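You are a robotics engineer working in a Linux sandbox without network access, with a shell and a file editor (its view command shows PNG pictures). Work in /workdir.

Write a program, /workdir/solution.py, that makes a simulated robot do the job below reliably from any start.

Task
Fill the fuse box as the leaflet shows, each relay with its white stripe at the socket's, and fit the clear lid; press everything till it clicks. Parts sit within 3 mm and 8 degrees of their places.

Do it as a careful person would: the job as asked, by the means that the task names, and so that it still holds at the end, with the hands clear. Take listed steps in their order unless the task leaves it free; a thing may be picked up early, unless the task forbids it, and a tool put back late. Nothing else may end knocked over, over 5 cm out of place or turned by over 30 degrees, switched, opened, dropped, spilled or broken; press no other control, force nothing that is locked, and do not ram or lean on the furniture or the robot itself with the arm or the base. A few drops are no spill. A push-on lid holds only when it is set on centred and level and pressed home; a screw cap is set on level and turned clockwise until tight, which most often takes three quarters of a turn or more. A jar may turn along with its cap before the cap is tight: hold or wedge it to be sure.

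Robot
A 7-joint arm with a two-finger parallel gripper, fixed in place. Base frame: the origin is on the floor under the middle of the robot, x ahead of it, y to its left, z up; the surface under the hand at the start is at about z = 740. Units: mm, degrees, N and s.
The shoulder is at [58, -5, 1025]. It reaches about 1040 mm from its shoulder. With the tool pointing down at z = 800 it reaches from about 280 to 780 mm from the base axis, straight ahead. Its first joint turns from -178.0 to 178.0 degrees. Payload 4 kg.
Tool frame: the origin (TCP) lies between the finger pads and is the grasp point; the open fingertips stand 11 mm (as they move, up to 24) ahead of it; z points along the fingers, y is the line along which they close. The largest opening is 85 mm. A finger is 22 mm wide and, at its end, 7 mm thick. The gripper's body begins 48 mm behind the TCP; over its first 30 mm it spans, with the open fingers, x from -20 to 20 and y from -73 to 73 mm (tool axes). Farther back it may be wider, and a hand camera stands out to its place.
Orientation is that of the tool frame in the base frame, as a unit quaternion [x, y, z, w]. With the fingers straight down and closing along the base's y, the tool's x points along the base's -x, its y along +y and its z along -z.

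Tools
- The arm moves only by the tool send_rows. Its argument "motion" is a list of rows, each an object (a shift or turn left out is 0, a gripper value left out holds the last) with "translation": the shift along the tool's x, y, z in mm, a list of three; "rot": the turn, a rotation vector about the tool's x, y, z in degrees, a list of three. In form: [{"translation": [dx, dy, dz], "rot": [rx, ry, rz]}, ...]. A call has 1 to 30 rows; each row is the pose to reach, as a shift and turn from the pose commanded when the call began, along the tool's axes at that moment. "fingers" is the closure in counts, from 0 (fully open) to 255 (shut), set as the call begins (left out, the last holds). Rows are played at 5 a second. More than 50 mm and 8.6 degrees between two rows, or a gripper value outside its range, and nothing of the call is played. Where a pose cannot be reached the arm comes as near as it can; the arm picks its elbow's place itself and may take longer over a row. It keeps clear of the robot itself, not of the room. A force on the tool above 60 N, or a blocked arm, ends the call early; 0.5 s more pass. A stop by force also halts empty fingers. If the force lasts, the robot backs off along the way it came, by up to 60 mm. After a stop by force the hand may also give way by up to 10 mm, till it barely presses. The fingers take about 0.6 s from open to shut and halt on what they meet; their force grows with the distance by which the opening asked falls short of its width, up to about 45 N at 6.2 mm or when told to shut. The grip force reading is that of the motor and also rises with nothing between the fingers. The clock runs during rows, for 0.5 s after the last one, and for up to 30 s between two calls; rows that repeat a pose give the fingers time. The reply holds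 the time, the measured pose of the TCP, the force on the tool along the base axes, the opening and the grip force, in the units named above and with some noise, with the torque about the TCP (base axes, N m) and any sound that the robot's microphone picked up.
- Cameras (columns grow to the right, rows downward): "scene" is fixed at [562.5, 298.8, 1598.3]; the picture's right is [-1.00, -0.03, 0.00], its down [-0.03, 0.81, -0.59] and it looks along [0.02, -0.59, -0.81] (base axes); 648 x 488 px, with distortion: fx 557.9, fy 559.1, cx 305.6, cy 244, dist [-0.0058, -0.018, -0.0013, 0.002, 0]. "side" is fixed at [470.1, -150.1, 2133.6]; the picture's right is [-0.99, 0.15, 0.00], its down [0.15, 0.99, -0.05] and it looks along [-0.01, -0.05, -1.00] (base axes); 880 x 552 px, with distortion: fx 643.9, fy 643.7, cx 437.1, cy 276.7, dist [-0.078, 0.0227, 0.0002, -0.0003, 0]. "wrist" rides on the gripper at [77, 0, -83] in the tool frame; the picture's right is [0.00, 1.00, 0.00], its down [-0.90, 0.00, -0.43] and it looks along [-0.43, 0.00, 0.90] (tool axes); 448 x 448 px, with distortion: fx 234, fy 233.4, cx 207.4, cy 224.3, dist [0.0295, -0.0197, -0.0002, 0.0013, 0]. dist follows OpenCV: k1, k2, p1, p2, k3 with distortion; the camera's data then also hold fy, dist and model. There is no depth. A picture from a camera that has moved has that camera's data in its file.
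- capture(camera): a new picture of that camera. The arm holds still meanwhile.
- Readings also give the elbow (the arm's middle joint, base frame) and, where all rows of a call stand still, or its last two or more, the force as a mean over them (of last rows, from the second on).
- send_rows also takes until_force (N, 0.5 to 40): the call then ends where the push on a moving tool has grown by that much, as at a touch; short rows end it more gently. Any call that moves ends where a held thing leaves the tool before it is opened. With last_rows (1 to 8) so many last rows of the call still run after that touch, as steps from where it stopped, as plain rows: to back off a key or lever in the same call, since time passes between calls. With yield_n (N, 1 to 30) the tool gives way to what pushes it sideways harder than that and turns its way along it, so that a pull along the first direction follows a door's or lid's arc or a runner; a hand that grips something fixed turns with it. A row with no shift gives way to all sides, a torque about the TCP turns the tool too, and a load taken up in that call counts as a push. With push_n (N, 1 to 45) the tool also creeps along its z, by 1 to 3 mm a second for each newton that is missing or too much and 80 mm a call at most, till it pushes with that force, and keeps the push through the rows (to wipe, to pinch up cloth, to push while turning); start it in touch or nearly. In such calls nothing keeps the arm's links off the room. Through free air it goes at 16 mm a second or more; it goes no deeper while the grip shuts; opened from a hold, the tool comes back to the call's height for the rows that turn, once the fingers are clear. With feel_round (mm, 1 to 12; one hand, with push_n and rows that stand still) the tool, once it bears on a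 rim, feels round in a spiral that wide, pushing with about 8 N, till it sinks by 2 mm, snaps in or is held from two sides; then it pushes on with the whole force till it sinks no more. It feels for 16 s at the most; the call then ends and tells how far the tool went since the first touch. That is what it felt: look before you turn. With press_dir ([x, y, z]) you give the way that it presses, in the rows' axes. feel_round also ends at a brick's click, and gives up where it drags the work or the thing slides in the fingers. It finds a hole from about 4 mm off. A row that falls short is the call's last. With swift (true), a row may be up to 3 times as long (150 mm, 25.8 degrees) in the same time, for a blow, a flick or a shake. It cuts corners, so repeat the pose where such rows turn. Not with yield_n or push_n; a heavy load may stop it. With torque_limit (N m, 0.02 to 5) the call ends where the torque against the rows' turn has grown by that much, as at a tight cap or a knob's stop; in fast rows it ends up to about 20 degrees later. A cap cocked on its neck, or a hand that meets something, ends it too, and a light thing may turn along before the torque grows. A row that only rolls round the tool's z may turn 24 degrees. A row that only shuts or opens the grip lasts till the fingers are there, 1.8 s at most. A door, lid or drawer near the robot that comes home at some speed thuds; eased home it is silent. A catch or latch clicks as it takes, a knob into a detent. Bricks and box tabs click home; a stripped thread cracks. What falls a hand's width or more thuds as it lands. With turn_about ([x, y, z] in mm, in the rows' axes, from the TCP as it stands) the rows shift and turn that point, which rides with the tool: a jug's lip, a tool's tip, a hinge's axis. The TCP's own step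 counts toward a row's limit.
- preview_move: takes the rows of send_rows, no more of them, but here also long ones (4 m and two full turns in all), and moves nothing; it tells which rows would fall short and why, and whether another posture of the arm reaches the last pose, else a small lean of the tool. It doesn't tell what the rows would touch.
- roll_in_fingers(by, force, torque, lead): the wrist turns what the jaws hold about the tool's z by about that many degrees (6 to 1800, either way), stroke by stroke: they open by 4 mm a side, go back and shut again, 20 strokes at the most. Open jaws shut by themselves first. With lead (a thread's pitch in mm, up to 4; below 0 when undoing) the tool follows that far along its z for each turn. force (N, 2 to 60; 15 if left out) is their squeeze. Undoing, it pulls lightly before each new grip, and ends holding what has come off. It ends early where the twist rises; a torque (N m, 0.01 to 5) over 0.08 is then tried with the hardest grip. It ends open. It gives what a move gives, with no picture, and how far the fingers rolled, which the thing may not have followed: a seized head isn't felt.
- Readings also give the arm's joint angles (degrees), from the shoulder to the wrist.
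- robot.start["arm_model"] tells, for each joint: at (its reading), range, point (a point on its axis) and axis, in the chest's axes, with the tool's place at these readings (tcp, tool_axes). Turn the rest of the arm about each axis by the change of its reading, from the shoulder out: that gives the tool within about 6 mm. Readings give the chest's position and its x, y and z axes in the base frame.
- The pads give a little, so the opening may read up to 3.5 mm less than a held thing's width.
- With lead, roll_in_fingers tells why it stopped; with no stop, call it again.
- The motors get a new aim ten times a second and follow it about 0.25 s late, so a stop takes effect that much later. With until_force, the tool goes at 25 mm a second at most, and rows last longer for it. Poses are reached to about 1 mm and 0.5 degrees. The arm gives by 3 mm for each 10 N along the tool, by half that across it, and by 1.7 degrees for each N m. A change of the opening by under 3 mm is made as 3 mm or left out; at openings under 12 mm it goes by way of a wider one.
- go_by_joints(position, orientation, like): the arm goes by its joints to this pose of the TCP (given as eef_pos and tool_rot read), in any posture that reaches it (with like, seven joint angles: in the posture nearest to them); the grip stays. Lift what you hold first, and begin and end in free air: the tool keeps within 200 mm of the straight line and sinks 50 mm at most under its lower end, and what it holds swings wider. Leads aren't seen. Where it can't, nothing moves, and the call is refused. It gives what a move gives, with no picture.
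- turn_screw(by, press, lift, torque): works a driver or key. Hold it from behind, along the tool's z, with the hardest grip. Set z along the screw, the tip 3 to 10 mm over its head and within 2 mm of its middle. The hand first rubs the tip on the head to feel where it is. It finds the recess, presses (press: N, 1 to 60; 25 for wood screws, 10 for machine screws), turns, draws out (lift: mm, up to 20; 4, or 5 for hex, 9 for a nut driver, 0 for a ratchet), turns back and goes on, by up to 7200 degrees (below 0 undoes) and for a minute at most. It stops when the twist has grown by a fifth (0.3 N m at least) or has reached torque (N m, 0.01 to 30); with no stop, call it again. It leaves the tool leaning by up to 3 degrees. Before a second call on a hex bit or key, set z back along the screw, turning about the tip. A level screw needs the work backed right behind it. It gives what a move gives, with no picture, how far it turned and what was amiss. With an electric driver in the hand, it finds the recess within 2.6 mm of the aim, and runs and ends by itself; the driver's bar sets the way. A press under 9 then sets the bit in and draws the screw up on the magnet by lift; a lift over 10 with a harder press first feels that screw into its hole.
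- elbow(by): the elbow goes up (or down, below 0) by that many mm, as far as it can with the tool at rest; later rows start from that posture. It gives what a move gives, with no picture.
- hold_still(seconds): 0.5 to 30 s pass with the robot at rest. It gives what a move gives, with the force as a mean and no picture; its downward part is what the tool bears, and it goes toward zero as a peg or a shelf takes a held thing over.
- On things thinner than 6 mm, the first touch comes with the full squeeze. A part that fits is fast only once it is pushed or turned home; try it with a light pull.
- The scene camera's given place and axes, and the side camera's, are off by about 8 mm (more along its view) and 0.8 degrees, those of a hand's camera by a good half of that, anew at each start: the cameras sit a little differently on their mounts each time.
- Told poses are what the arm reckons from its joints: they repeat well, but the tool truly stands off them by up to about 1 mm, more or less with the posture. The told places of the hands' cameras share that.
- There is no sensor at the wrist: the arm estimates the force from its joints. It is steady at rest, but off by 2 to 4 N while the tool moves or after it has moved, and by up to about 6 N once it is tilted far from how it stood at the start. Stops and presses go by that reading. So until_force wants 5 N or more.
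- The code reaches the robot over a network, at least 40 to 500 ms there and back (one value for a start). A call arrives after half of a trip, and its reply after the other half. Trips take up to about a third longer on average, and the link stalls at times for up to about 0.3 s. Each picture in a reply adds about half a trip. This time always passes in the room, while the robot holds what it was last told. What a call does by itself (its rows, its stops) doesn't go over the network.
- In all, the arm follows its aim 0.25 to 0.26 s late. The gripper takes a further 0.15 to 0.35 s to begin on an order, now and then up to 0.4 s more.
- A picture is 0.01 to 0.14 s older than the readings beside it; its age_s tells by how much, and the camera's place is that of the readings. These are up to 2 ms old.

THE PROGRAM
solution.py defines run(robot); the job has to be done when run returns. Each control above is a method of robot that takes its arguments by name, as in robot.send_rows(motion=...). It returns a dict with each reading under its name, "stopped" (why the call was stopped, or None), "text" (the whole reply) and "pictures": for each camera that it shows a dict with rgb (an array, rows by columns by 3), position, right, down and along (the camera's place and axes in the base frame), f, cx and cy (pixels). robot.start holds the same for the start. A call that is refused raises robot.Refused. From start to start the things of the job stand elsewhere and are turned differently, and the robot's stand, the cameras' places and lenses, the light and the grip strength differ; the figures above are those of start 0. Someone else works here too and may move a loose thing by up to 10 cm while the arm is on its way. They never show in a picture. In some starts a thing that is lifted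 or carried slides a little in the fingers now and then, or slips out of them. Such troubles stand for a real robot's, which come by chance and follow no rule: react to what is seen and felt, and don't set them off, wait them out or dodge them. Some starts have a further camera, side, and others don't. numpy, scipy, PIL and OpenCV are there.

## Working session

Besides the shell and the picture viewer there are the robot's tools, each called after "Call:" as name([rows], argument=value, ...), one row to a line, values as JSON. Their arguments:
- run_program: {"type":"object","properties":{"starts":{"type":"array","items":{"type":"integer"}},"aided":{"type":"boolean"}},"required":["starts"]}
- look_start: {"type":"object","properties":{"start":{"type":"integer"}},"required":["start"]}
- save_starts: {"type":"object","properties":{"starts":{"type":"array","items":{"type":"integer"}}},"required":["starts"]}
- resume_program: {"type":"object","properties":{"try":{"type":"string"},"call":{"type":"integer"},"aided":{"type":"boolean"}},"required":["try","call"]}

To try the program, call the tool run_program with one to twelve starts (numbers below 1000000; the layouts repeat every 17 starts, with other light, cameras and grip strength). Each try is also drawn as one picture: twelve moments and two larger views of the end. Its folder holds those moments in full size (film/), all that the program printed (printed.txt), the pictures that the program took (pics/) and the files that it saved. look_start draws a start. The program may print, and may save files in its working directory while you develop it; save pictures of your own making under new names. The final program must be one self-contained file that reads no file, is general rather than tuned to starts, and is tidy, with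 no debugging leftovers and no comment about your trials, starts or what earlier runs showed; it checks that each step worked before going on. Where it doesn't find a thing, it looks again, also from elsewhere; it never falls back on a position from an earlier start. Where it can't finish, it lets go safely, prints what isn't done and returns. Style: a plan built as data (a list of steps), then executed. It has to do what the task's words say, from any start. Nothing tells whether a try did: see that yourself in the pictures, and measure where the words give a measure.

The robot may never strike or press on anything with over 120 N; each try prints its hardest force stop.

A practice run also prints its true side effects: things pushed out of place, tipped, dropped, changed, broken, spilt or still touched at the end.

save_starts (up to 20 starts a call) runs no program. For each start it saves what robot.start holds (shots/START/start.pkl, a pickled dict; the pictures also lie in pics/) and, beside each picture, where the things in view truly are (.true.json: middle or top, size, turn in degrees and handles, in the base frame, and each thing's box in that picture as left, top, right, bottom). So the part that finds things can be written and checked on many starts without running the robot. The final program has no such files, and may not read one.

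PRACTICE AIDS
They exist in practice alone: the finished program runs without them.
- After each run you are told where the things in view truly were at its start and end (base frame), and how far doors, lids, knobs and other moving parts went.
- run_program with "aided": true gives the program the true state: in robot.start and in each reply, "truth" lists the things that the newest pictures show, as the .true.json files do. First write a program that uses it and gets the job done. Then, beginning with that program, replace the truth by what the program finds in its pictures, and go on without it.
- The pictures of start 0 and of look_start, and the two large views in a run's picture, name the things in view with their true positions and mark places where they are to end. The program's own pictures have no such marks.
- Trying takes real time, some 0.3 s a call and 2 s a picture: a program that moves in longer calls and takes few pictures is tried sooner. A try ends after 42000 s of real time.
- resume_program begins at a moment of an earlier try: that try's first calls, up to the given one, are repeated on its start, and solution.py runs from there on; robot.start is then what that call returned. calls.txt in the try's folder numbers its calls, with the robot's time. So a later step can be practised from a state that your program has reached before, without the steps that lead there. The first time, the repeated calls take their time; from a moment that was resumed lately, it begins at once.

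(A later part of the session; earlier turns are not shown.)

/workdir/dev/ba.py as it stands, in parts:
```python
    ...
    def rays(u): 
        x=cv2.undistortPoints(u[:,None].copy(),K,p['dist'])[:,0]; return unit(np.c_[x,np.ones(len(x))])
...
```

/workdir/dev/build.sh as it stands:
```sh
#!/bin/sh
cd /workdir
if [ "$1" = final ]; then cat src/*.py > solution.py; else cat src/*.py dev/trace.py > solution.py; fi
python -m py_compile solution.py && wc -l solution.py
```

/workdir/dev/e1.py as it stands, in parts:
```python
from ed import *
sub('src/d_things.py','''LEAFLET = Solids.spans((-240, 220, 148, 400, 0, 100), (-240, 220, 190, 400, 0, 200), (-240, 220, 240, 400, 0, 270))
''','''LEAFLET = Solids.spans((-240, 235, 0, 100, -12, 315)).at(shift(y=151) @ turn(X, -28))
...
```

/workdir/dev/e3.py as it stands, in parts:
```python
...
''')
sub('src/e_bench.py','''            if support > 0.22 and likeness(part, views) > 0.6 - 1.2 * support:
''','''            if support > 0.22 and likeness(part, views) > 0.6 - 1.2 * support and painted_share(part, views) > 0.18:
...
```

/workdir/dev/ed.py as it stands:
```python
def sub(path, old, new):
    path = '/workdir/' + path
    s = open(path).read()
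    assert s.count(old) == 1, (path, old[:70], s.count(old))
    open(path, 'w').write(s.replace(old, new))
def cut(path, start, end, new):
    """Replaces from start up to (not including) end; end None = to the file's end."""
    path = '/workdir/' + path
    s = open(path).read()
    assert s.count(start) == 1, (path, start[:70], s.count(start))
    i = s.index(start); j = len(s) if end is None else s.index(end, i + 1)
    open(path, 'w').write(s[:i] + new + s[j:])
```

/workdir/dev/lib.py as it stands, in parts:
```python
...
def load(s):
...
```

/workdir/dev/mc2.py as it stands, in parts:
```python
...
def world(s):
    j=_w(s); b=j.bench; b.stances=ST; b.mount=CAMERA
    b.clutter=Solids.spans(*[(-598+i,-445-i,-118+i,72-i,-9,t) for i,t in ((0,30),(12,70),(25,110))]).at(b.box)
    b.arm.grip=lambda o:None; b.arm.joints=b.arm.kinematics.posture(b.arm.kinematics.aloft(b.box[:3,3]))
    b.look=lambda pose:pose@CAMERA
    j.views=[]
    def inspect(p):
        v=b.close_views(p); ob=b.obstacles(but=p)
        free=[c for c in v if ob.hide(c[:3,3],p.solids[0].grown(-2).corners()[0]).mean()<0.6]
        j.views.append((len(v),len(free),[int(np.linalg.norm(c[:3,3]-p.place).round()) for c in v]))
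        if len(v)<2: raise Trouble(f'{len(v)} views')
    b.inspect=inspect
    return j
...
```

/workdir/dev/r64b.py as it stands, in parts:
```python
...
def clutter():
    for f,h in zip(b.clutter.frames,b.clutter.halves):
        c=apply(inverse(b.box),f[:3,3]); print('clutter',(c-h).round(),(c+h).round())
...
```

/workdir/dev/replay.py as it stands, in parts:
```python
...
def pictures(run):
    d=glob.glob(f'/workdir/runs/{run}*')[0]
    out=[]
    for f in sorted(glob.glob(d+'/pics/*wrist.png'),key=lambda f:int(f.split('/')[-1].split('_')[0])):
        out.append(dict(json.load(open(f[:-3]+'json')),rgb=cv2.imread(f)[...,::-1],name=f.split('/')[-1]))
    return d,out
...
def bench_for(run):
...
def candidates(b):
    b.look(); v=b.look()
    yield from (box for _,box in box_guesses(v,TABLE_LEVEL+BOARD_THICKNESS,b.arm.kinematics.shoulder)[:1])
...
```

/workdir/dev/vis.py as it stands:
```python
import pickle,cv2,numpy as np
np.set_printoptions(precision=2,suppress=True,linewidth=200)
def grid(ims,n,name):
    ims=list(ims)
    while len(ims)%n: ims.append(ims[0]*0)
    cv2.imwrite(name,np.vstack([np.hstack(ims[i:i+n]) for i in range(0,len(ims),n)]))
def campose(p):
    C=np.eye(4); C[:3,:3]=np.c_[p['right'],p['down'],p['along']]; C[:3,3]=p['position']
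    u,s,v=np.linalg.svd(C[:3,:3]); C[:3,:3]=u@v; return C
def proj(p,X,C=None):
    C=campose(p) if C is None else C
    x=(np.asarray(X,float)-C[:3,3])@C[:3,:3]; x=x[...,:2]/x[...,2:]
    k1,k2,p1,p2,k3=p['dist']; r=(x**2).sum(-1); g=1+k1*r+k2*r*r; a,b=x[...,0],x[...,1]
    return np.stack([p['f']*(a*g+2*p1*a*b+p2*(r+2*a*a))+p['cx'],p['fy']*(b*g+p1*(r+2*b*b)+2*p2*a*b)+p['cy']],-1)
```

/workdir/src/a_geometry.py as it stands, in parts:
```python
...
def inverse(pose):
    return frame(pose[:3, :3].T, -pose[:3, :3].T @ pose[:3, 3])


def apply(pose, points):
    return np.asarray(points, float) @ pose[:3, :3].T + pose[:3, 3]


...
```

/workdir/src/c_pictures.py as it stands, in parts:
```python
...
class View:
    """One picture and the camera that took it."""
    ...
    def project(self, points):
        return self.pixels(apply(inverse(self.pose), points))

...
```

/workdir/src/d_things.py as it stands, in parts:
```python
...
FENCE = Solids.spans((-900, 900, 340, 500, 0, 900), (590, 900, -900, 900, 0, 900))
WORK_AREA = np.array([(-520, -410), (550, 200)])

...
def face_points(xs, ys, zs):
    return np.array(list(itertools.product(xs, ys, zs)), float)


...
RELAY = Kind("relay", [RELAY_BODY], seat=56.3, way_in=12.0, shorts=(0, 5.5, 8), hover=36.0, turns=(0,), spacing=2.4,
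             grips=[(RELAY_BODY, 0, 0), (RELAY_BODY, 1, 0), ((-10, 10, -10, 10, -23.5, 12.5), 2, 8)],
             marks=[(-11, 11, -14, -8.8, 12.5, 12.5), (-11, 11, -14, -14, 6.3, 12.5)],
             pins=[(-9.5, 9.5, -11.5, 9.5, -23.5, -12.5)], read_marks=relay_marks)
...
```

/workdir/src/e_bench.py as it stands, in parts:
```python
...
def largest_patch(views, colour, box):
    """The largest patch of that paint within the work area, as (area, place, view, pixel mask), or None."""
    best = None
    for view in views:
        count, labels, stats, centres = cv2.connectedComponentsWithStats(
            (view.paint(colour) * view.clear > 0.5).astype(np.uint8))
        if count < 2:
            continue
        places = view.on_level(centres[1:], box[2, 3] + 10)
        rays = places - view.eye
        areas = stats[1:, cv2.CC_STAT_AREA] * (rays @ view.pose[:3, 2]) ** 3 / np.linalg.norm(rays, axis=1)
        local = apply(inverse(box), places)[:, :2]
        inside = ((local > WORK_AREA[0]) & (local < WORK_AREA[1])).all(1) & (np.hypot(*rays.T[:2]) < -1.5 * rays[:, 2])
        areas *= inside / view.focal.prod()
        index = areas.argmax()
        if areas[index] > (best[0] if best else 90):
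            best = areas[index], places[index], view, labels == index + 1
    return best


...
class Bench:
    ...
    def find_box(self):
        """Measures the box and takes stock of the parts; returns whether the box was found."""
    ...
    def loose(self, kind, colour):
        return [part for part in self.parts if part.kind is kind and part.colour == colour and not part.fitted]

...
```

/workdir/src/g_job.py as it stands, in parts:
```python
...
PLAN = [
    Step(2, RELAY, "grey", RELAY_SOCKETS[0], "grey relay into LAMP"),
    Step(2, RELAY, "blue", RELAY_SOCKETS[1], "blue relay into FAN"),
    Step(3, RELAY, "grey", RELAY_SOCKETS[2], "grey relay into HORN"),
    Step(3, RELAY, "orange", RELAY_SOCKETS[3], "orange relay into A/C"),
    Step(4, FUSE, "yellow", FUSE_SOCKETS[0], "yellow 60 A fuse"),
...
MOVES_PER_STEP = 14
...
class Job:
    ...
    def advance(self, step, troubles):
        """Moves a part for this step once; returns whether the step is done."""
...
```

View /workdir/runs/050_start64/film.png

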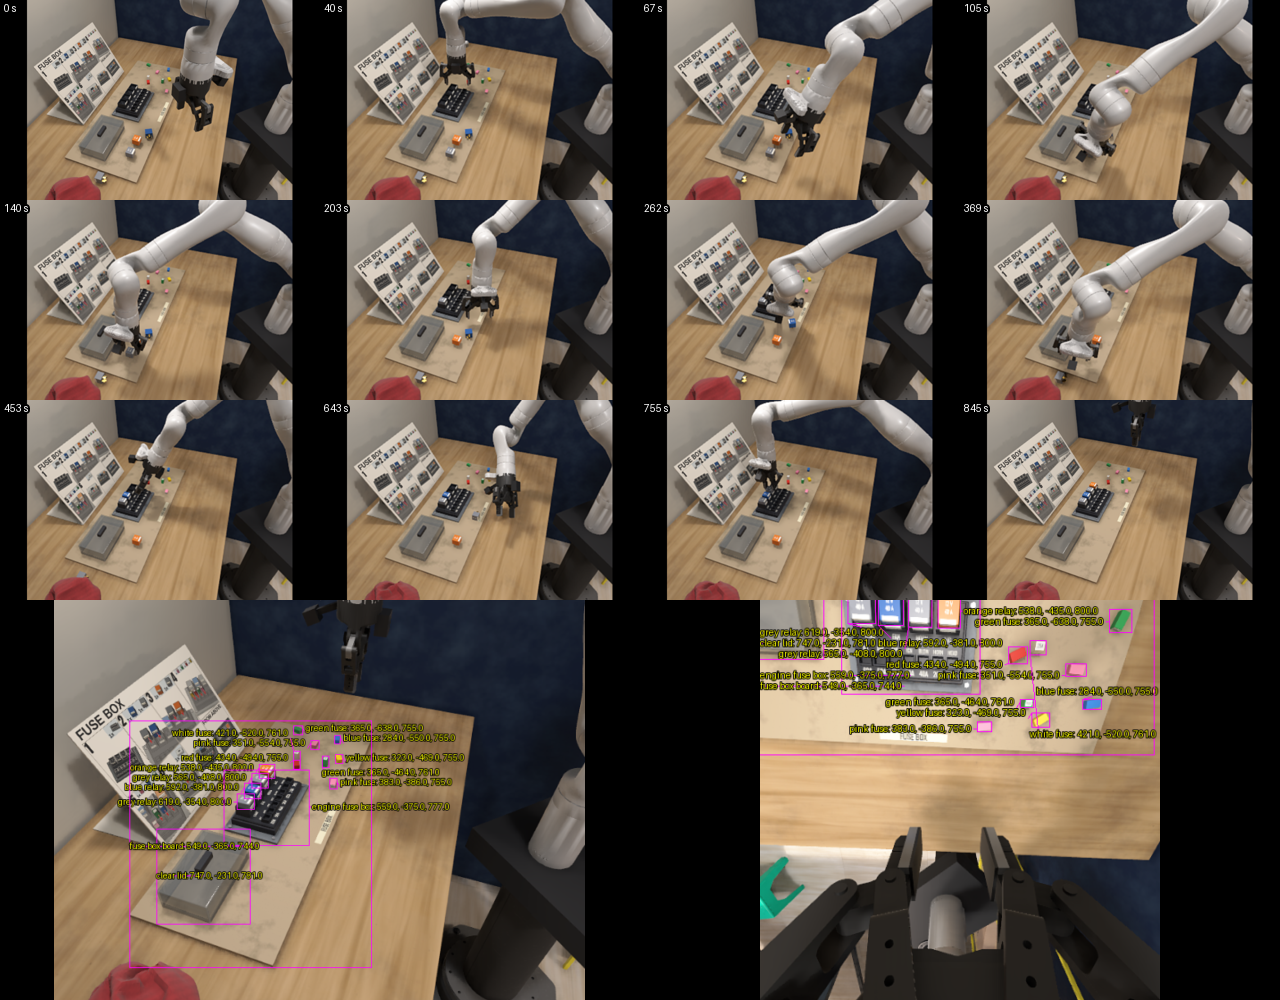

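```bash
cd /workdir/dev; ls ../runs/049_start64 ../data | tr '\n' ' '; cat survey_test.py; python - <<'E'
from lib import *
L=pickle.load(open('/workdir/runs/049_start64/looks.pkl','rb'))
for l in L:
    if 34<=l['n']<=57 and l['box'] is not None:
        B=inverse(l['box']); tool=l['pose']@inverse(l['mount'])
        print(l['n'],apply(B,l['pose'][:3,3]).round(),'tcp',apply(B,tool[:3,3]).round())
E
cat > r50.py <<'E'
import lib
from replay import *
b=bench_for(sys.argv[1]); b.box_candidates=lambda:candidates(b)
lp=lib.largest_patch
def largest_patch(views,colour,box):
    r=lp(views,colour,box)
    if r: print(colour,f'{r[0]:.0f}',apply(inverse(box),r[1]).round(),r[2].name,flush=True)
    return r
lib.largest_patch=largest_patch
print(b.find_box(),b.i)
for f,h in zip(b.clutter.frames[::3],b.clutter.halves[::3]):
    c=apply(inverse(b.box),f[:3,3]); print('clutter',(c-h).round(),(c+h).round())
E
ls ../runs/050_start64/pics | head -20 | tr '\n' ' '
```

```text
../data: 10.pkl 11.pkl 13.pkl 14.pkl 15.pkl 5.pkl 6.pkl  ../runs/049_start64: calls.txt film.png holds.pkl looks.pkl printed.txt solution.py trace.txt from state import *
import lib,os,multiprocessing as mp
cv2.setNumThreads(1)
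def one(run):
    L=pickle.load(open(f'/workdir/runs/{run}/looks.pkl','rb'))
    k=next(i for i,l in enumerate(L) if l['parts']); b,l=state(run,L[k]['n']); b.parts=[]; b.surveyed=False
    vs=[]; T={}
    for x in L[:k]:
        if x['box'] is None and x is not L[[y['box'] is None for y in L].index(False)-1]: continue
        v=view_of(run,x['n']); v.pose=v.pose@inverse(x['mount'])@l['mount']; v.board_tint=l['tint']; vs.append(v)
        for t in x['truth']: T[t['name'],tuple(np.round(np.array(t['centre'])/8))]=t
    tried=[]; orig=lib.locate
    def loc(kind,colour,views,place,ground):
        p,su=orig(kind,colour,views,place,ground); p.su=su; p.li=likeness(p,views); p.own=painted_share(p,views)
        p.rival=max(painted_share(Part(p.kind,c,p.pose),views) for c in KINDS if c not in (colour,'grey')); tried.append(p)
        return p,su
    lib.locate=loc; t0=time.process_time(); b.discover(vs); lib.locate=orig; dt=time.process_time()-t0
    out=[]; rows=[]; left=list(b.parts)
    for t in T.values():
        if 'box' in t['name'] or t['name'].split()[-1] not in ('fuse','relay','lid'): continue
        col,k=t['name'].split(); col={'white':'grey','clear':'grey'}.get(col,col)
        c=[p for p in b.parts if p.colour==col and p.kind.name==k and np.linalg.norm(compare(p,t)[0])<20]
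        if not c: out.append(f"MISSING {t['name']} {apply(inverse(b.box),t['centre']).round()} {t['tilt']}"); continue
        p=c[0]; left=[q for q in left if q is not p]; rows.append((t['name'],np.linalg.norm(compare(p,t)[0]),p.su,p.li,p.own,p.rival))
    d=lambda p:f"{p}{apply(inverse(b.box),p.place).round()} su {p.su:.2f} li {p.li:.2f} own {p.own:.2f} riv {p.rival:.2f}"
    out+=['EXTRA '+d(p) for p in left]
    if VERB: out+=['rej '+d(p) for p in tried if p not in b.parts and p.su>0.22 and p.li>0.6-1.2*p.su]
    return run,dt,out,rows
VERB=0
if __name__=='__main__':
    runs=[os.path.basename(os.path.dirname(f)) for pat in (sys.argv[1:] or ['0']) for f in sorted(glob.glob(f'/workdir/runs/{pat}*/looks.pkl'))]
    with mp.Pool() as P: R=P.map(one,runs)
    for run,dt,out,rows in R:
        if out: print(run,f'{dt:.0f}s',*out,sep='\n   ')
    rows=[r for x in R for r in x[3]]; print(len(R),'mean time',np.mean([x[1] for x in R]))
    for n in sorted({r[0] for r in rows}):
        A=np.array([r[1:] for r in rows if r[0]==n]); print(f'{n:13s} err {A[:,0].max():.1f} su {A[:,1].min():.2f} li {A[:,2].min():.2f} own {A[:,3].min():.2f} rival {A[:,4].max():.2f}')
34 [-35. -82. 197.] tcp [-103. -125.  110.]
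35 [-98.  23. 207.] tcp [-19.  27. 119.]
36 [-98.  26. 231.] tcp [-19.  28. 143.]
37 [-342.   19.  144.] tcp [-363.  -83.   88.]
38 [-284.  -45.  124.] tcp [-347. -115.   54.]
39 [-374. -136.  123.] tcp [-322.  -39.   79.]
40 [ -1.  -0. 230.] tcp [  8. -34. 117.]
41 [ 81.   8. 210.] tcp [  7. -21. 123.]
42 [-86. -18. 210.] tcp [ -6. -16. 123.]
43 [-341. -190.  300.] tcp [-314. -211.  187.]
44 [-170. -189.  300.] tcp [-149. -217.  187.]
45 [  -1. -189.  301.] tcp [  10. -222.  188.]
46 [ 170. -188.  299.] tcp [ 167. -224.  187.]
47 [ 341. -189.  300.] tcp [ 326. -221.  187.]
48 [340. -19. 300.] tcp [330. -53. 187.]
49 [170. -18. 300.] tcp [169. -54. 187.]
50 [  0. -19. 300.] tcp [  9. -53. 188.]
51 [-170.  -20.  300.] tcp [-153.  -51.  188.]
52 [-340.  -18.  300.] tcp [-317.  -45.  188.]
53 [-343.   19.  145.] tcp [-363.  -82.   88.]
54 [-283.  -45.  123.] tcp [-347. -116.   54.]
55 [-373. -137.  122.] tcp [-321.  -40.   79.]
56 [-387.   10.  194.] tcp [-382.  -44.   89.]
57 [ -97. -128.  184.] tcp [ -43. -124.   79.]
226_wrist.json 226_wrist.png 227_wrist.json 227_wrist.png 228_scene.json 228_scene.png 234_wrist.json 234_wrist.png 236_wrist.json 236_wrist.png 238_wrist.json 238_wrist.png 241_wrist.json 241_wrist.png 244_wrist.json 244_wrist.png 246_wrist.json 246_wrist.png 249_wrist.json 249_wrist.png 
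```

```bash
cd /workdir/dev; python r50.py 050_start64 2>&1 | head -8; python - <<'E'
from ed import *
sub('src/e_bench.py','''        local = apply(inverse(box), places)[:, :2]
        inside = ((local > WORK_AREA[0]) & (local < WORK_AREA[1])).all(1) & (np.hypot(*rays.T[:2]) < -1.5 * rays[:, 2])
        areas *= inside / view.focal.prod()
''','''        areas = np.maximum(areas, 0) / view.focal.prod()
        local = apply(inverse(box), places)[:, :2]
        outside = np.maximum(WORK_AREA[0] - local, local - WORK_AREA[1]).max(1)
        areas *= (outside < np.sqrt(areas) / 2) & (np.hypot(*rays.T[:2]) < -1.5 * rays[:, 2])
''')
sub('src/e_bench.py','''The largest patch of that paint within the work area, as (area, place, view, pixel mask), or None.''','''The largest patch of that paint that reaches into the work area: (area, place, view, pixel mask), or None.''')
E
echo ---- after; python r50.py 050_start64 2>&1
```

```text
red 1185 [-467.   53.   10.] 273_wrist.png
red 902 [-505.  -85.   10.] 258_wrist.png
red 384 [170.  -5.  10.] 241_wrist.png
red 169 [-456.   67.   10.] 256_wrist.png
pink 469 [274. -21.  10.] 262_wrist.png
pink 443 [ 132. -114.   10.] 268_wrist.png
green 351 [322.  50.  10.] 268_wrist.png
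green 213 [198. -75.  10.] 246_wrist.png
---- after
red 27628 [-555.  -13.   10.] 275_wrist.png
red 384 [170.  -5.  10.] 241_wrist.png
pink 469 [274. -21.  10.] 262_wrist.png
pink 443 [ 132. -114.   10.] 268_wrist.png
green 351 [322.  50.  10.] 268_wrist.png
green 213 [198. -75.  10.] 246_wrist.png
yellow 387 [233. -98.  10.] 268_wrist.png
blue 1575 [-54.  36.  10.] 244_wrist.png
blue 1491 [ 3. 48. 10.] 252_wrist.png
blue 693 [27. 40. 10.] 273_wrist.png
blue 384 [317. -69.  10.] 268_wrist.png
blue 283 [-8. 37. 10.] 241_wrist.png
blue 259 [-71.  47.  10.] 268_wrist.png
blue 206 [-6. 71. 10.] 260_wrist.png
blue 191 [-43.  36.  10.] 241_wrist.png
orange 871 [-212. -101.   10.] 271_wrist.png
orange 124 [-403.   -2.   10.] 256_wrist.png
grey 21304 [-244.   36.   10.] 273_wrist.png
grey 837 [-405.   22.   10.] 273_wrist.png
grey 437 [-450. -420.   10.] 256_wrist.png
grey 219 [201.   8.  10.] 268_wrist.png
grey 170 [  13. -110.   10.] 249_wrist.png
grey 96 [-140. -108.   10.] 236_wrist.png
True 20
clutter [-691. -148.   -9.] [-445.   80.   30.]
```

```bash
cd /workdir/dev; python - <<'E'
from ed import *
sub('src/e_bench.py','''        areas = np.maximum(areas, 0) / view.focal.prod()
        local = apply(inverse(box), places)[:, :2]
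        outside = np.maximum(WORK_AREA[0] - local, local - WORK_AREA[1]).max(1)
        areas *= (outside < np.sqrt(areas) / 2) & (np.hypot(*rays.T[:2]) < -1.5 * rays[:, 2])
''','''        local = apply(inverse(box), places)[:, :2]
        inside = ((local > WORK_AREA[0]) & (local < WORK_AREA[1])).all(1) & (np.hypot(*rays.T[:2]) < -1.5 * rays[:, 2])
        areas *= inside / view.focal.prod()
''')
sub('src/e_bench.py','''The largest patch of that paint that reaches into the work area: (area, place, view, pixel mask), or None.''','''The largest patch of that paint within the work area, as (area, place, view, pixel mask), or None.''')
sub('src/d_things.py','WORK_AREA = np.array([(-520, -410), (550, 200)])','WORK_AREA = np.array([(-590, -410), (550, 200)])')
E
python r50.py 050_start64 2>&1 | grep -v "^blue"; python - <<'E'
from replay import *
L=pickle.load(open('/workdir/runs/050_start64/looks.pkl','rb')); B=L[-1]['box']
d,P=pictures('050_start64'); ims=[]
for p in P:
    if p['name'][:3] in ('256','275','264'):
        v=View(p); im=p['rgb'][...,::-1].copy()
        for x in (-590,-520,550):
            pts=v.project(apply(B,face_points([x],range(-410,201,10),[10])))
            if np.linalg.norm(apply(inverse(B),v.eye)[0]-x)<400: cv2.polylines(im,[pts.round().astype(np.int32)],False,(0,255,0),1)
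        ims.append(im)
grid(ims,3,'/workdir/v/a.png')
E
```

```text
red 27628 [-555.  -13.   10.] 275_wrist.png
red 384 [170.  -5.  10.] 241_wrist.png
pink 469 [274. -21.  10.] 262_wrist.png
pink 443 [ 132. -114.   10.] 268_wrist.png
green 351 [322.  50.  10.] 268_wrist.png
green 213 [198. -75.  10.] 246_wrist.png
yellow 387 [233. -98.  10.] 268_wrist.png
orange 871 [-212. -101.   10.] 271_wrist.png
orange 124 [-403.   -2.   10.] 256_wrist.png
grey 21304 [-244.   36.   10.] 273_wrist.png
grey 837 [-405.   22.   10.] 273_wrist.png
grey 219 [201.   8.  10.] 268_wrist.png
grey 170 [  13. -110.   10.] 249_wrist.png
grey 96 [-140. -108.   10.] 236_wrist.png
True 20
clutter [-691. -148.   -9.] [-445.   80.   30.]
```

View /workdir/v/a.png

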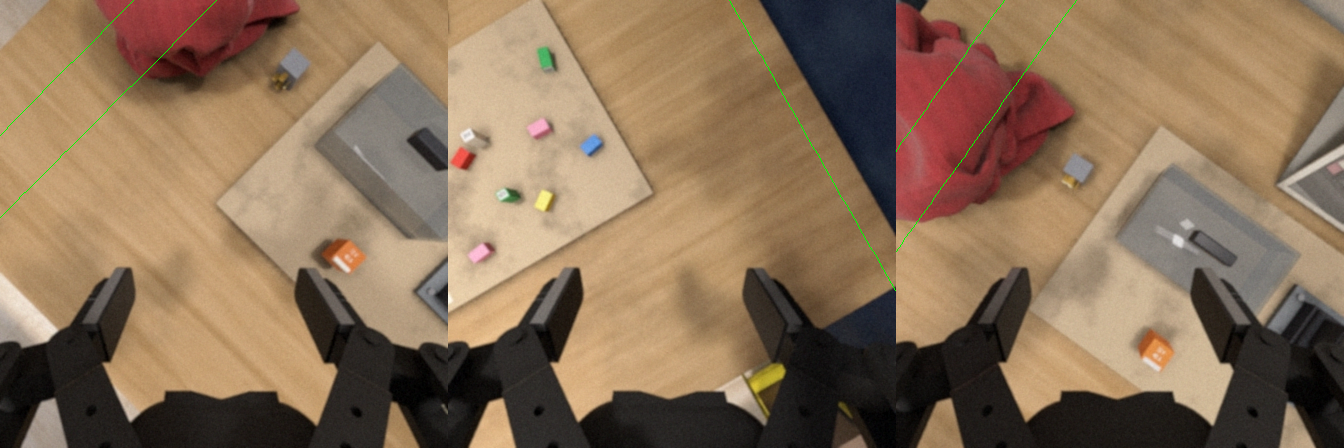

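```bash
cd /workdir; sed -i 's/(-598+i,-445-i,-118+i,72-i,-9,t)/(-691+i,-443-i,-150+i,82-i,-9,t)/' dev/mc2.py; cat > dev/nominal.py <<'E'
from mc2 import *
for s in range(int(sys.argv[1]),17,2):
    j=world(s); b=j.bench; res=[]
    rel=[apply(inverse(b.box),p.place).round()[:2] for p in b.loose(RELAY,'grey')]
    for st in PLAN:
        n=len(j.log)
        try:
            for _ in range(MOVES_PER_STEP):
                if j.advance(st,0): break
            else: res.append('LOOP')
            res.append(len(j.log)-n)
        except Trouble as e: res.append(str(e))
    print(s,rel[-1],res,'min views',min(v[1] for v in j.views),flush=True)
E
(timeout 560 python dev/nominal.py 0 > /tmp/a.txt 2>&1 & timeout 560 python dev/nominal.py 1 > /tmp/b.txt 2>&1; wait); cat /tmp/a.txt /tmp/b.txt | cut -c1-200
```

```text
0 [-313. -149.] [1, 3, 3, 1, 2, 3, 3, 2, 2, 3, 3, 1] min views 3
2 [-385.  -92.] [1, 2, 3, 1, 3, 3, 2, 3, 3, 3, 3, 1] min views 3
4 [-385. -156.] [1, 2, 2, 1, 2, 3, 3, 3, 2, 2, 2, 1] min views 3
6 [-317.  -40.] [1, 3, 2, 1, 3, 2, 3, 2, 3, 2, 3, 1] min views 3
8 [-378.  -78.] [1, 3, 4, 1, 3, 3, 2, 3, 3, 3, 3, 1] min views 3
10 [-339. -183.] [1, 3, 3, 1, 3, 1, 2, 2, 3, 2, 2, 1] min views 3
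12 [-312. -124.] [1, 2, 3, 1, 1, 3, 3, 3, 3, 3, 3, 1] min views 3
14 [-336. -169.] [1, 2, 3, 1, 3, 3, 1, 3, 3, 3, 3, 1] min views 3
16 [-309.  -67.] [1, 3, 3, 1, 2, 3, 2, 3, 3, 3, 3, 1] min views 3
1 [-337.  -56.] [1, 2, 3, 1, 2, 3, 1, 3, 2, 3, 3, 1] min views 3
3 [-343. -138.] [1, 2, 3, 1, 3, 3, 3, 2, 3, 3, 3, 1] min views 3
5 [-341. -103.] [1, 2, 3, 1, 3, 3, 2, 2, 3, 3, 3, 1] min views 3
7 [-339. -126.] [1, 2, 3, 1, 3, 3, 2, 2, 3, 2, 3, 1] min views 3
9 [-333.  -96.] [1, 2, 3, 1, 2, 3, 1, 2, 3, 3, 3, 1] min views 3
11 [-306.  -78.] [1, 2, 2, 1, 2, 2, 3, 2, 3, 3, 3, 1] min views 3
13 [-389.  -43.] [1, 3, 3, 1, 2, 3, 1, 2, 3, 2, 3, 1] min views 3
15 [-297. -183.] [1, 2, 2, 1, 2, 3, 2, 3, 3, 3, 3, 1] min views 3
```

```bash
cd /workdir; (timeout 550 python dev/mc2.py shirt 0 90 > /tmp/a.txt 2>&1 & timeout 550 python dev/mc2.py shirt 90 180 > /tmp/b.txt 2>&1; wait); cat /tmp/a.txt /tmp/b.txt | cut -c1-200
```

```text
FAIL 19 L2 grey relay [-403.  -39.    6.] up0 gap 14 r830 2 ['lid[14 25>25 @[-150. -235.] up1]', 'there is no way to grip it'] [(3, 3, [155, 155, 155]), (3, 3, [230, 230, 230])]
FAIL 70 L2 grey relay [-417. -118.    6.] up0 gap 0 r781 1 ['there is no way to grip it'] [(3, 3, [155, 155, 155])]
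bad 2 of 90
FAIL 138 L2 grey relay [-421.   -8.    6.] up0 gap -3 r865 2 ['lid[14 25>25 @[-150. -235.] up1]', 'there is no way to grip it'] [(3, 3, [155, 155, 155]), (3, 3, [230, 230, 230])]
FAIL 154 L1 grey relay [-421.  -98.    5.] up0 gap -1 r801 1 ['there is no way to grip it'] [(3, 3, [155, 155, 155])]
FAIL 172 L2 grey relay [-408.  -20.    6.] up0 gap 9 r848 2 ['lid[14 25>25 @[-150. -235.] up1]', 'there is no way to grip it'] [(3, 3, [155, 155, 155]), (3, 3, [230, 230, 230])]
bad 3 of 90
```

```bash
cd /workdir; dev/build.sh final; awk 'length>120' solution.py | wc -l; grep -c -i -E "trace|debug|truth|open\(|pickle|TODO" solution.py; cp solution.py keep/final_051.py; rm -rf keep/src_051; cp -r src keep/src_051; md5sum solution.py; free -m | head -2
```

```text
1906 solution.py
0
0
5c4fd082719fdf6658df40f1576b6d8e  solution.py
               total        used        free      shared  buff/cache   available
Mem:            3984         327        3513          13         364        3657
```

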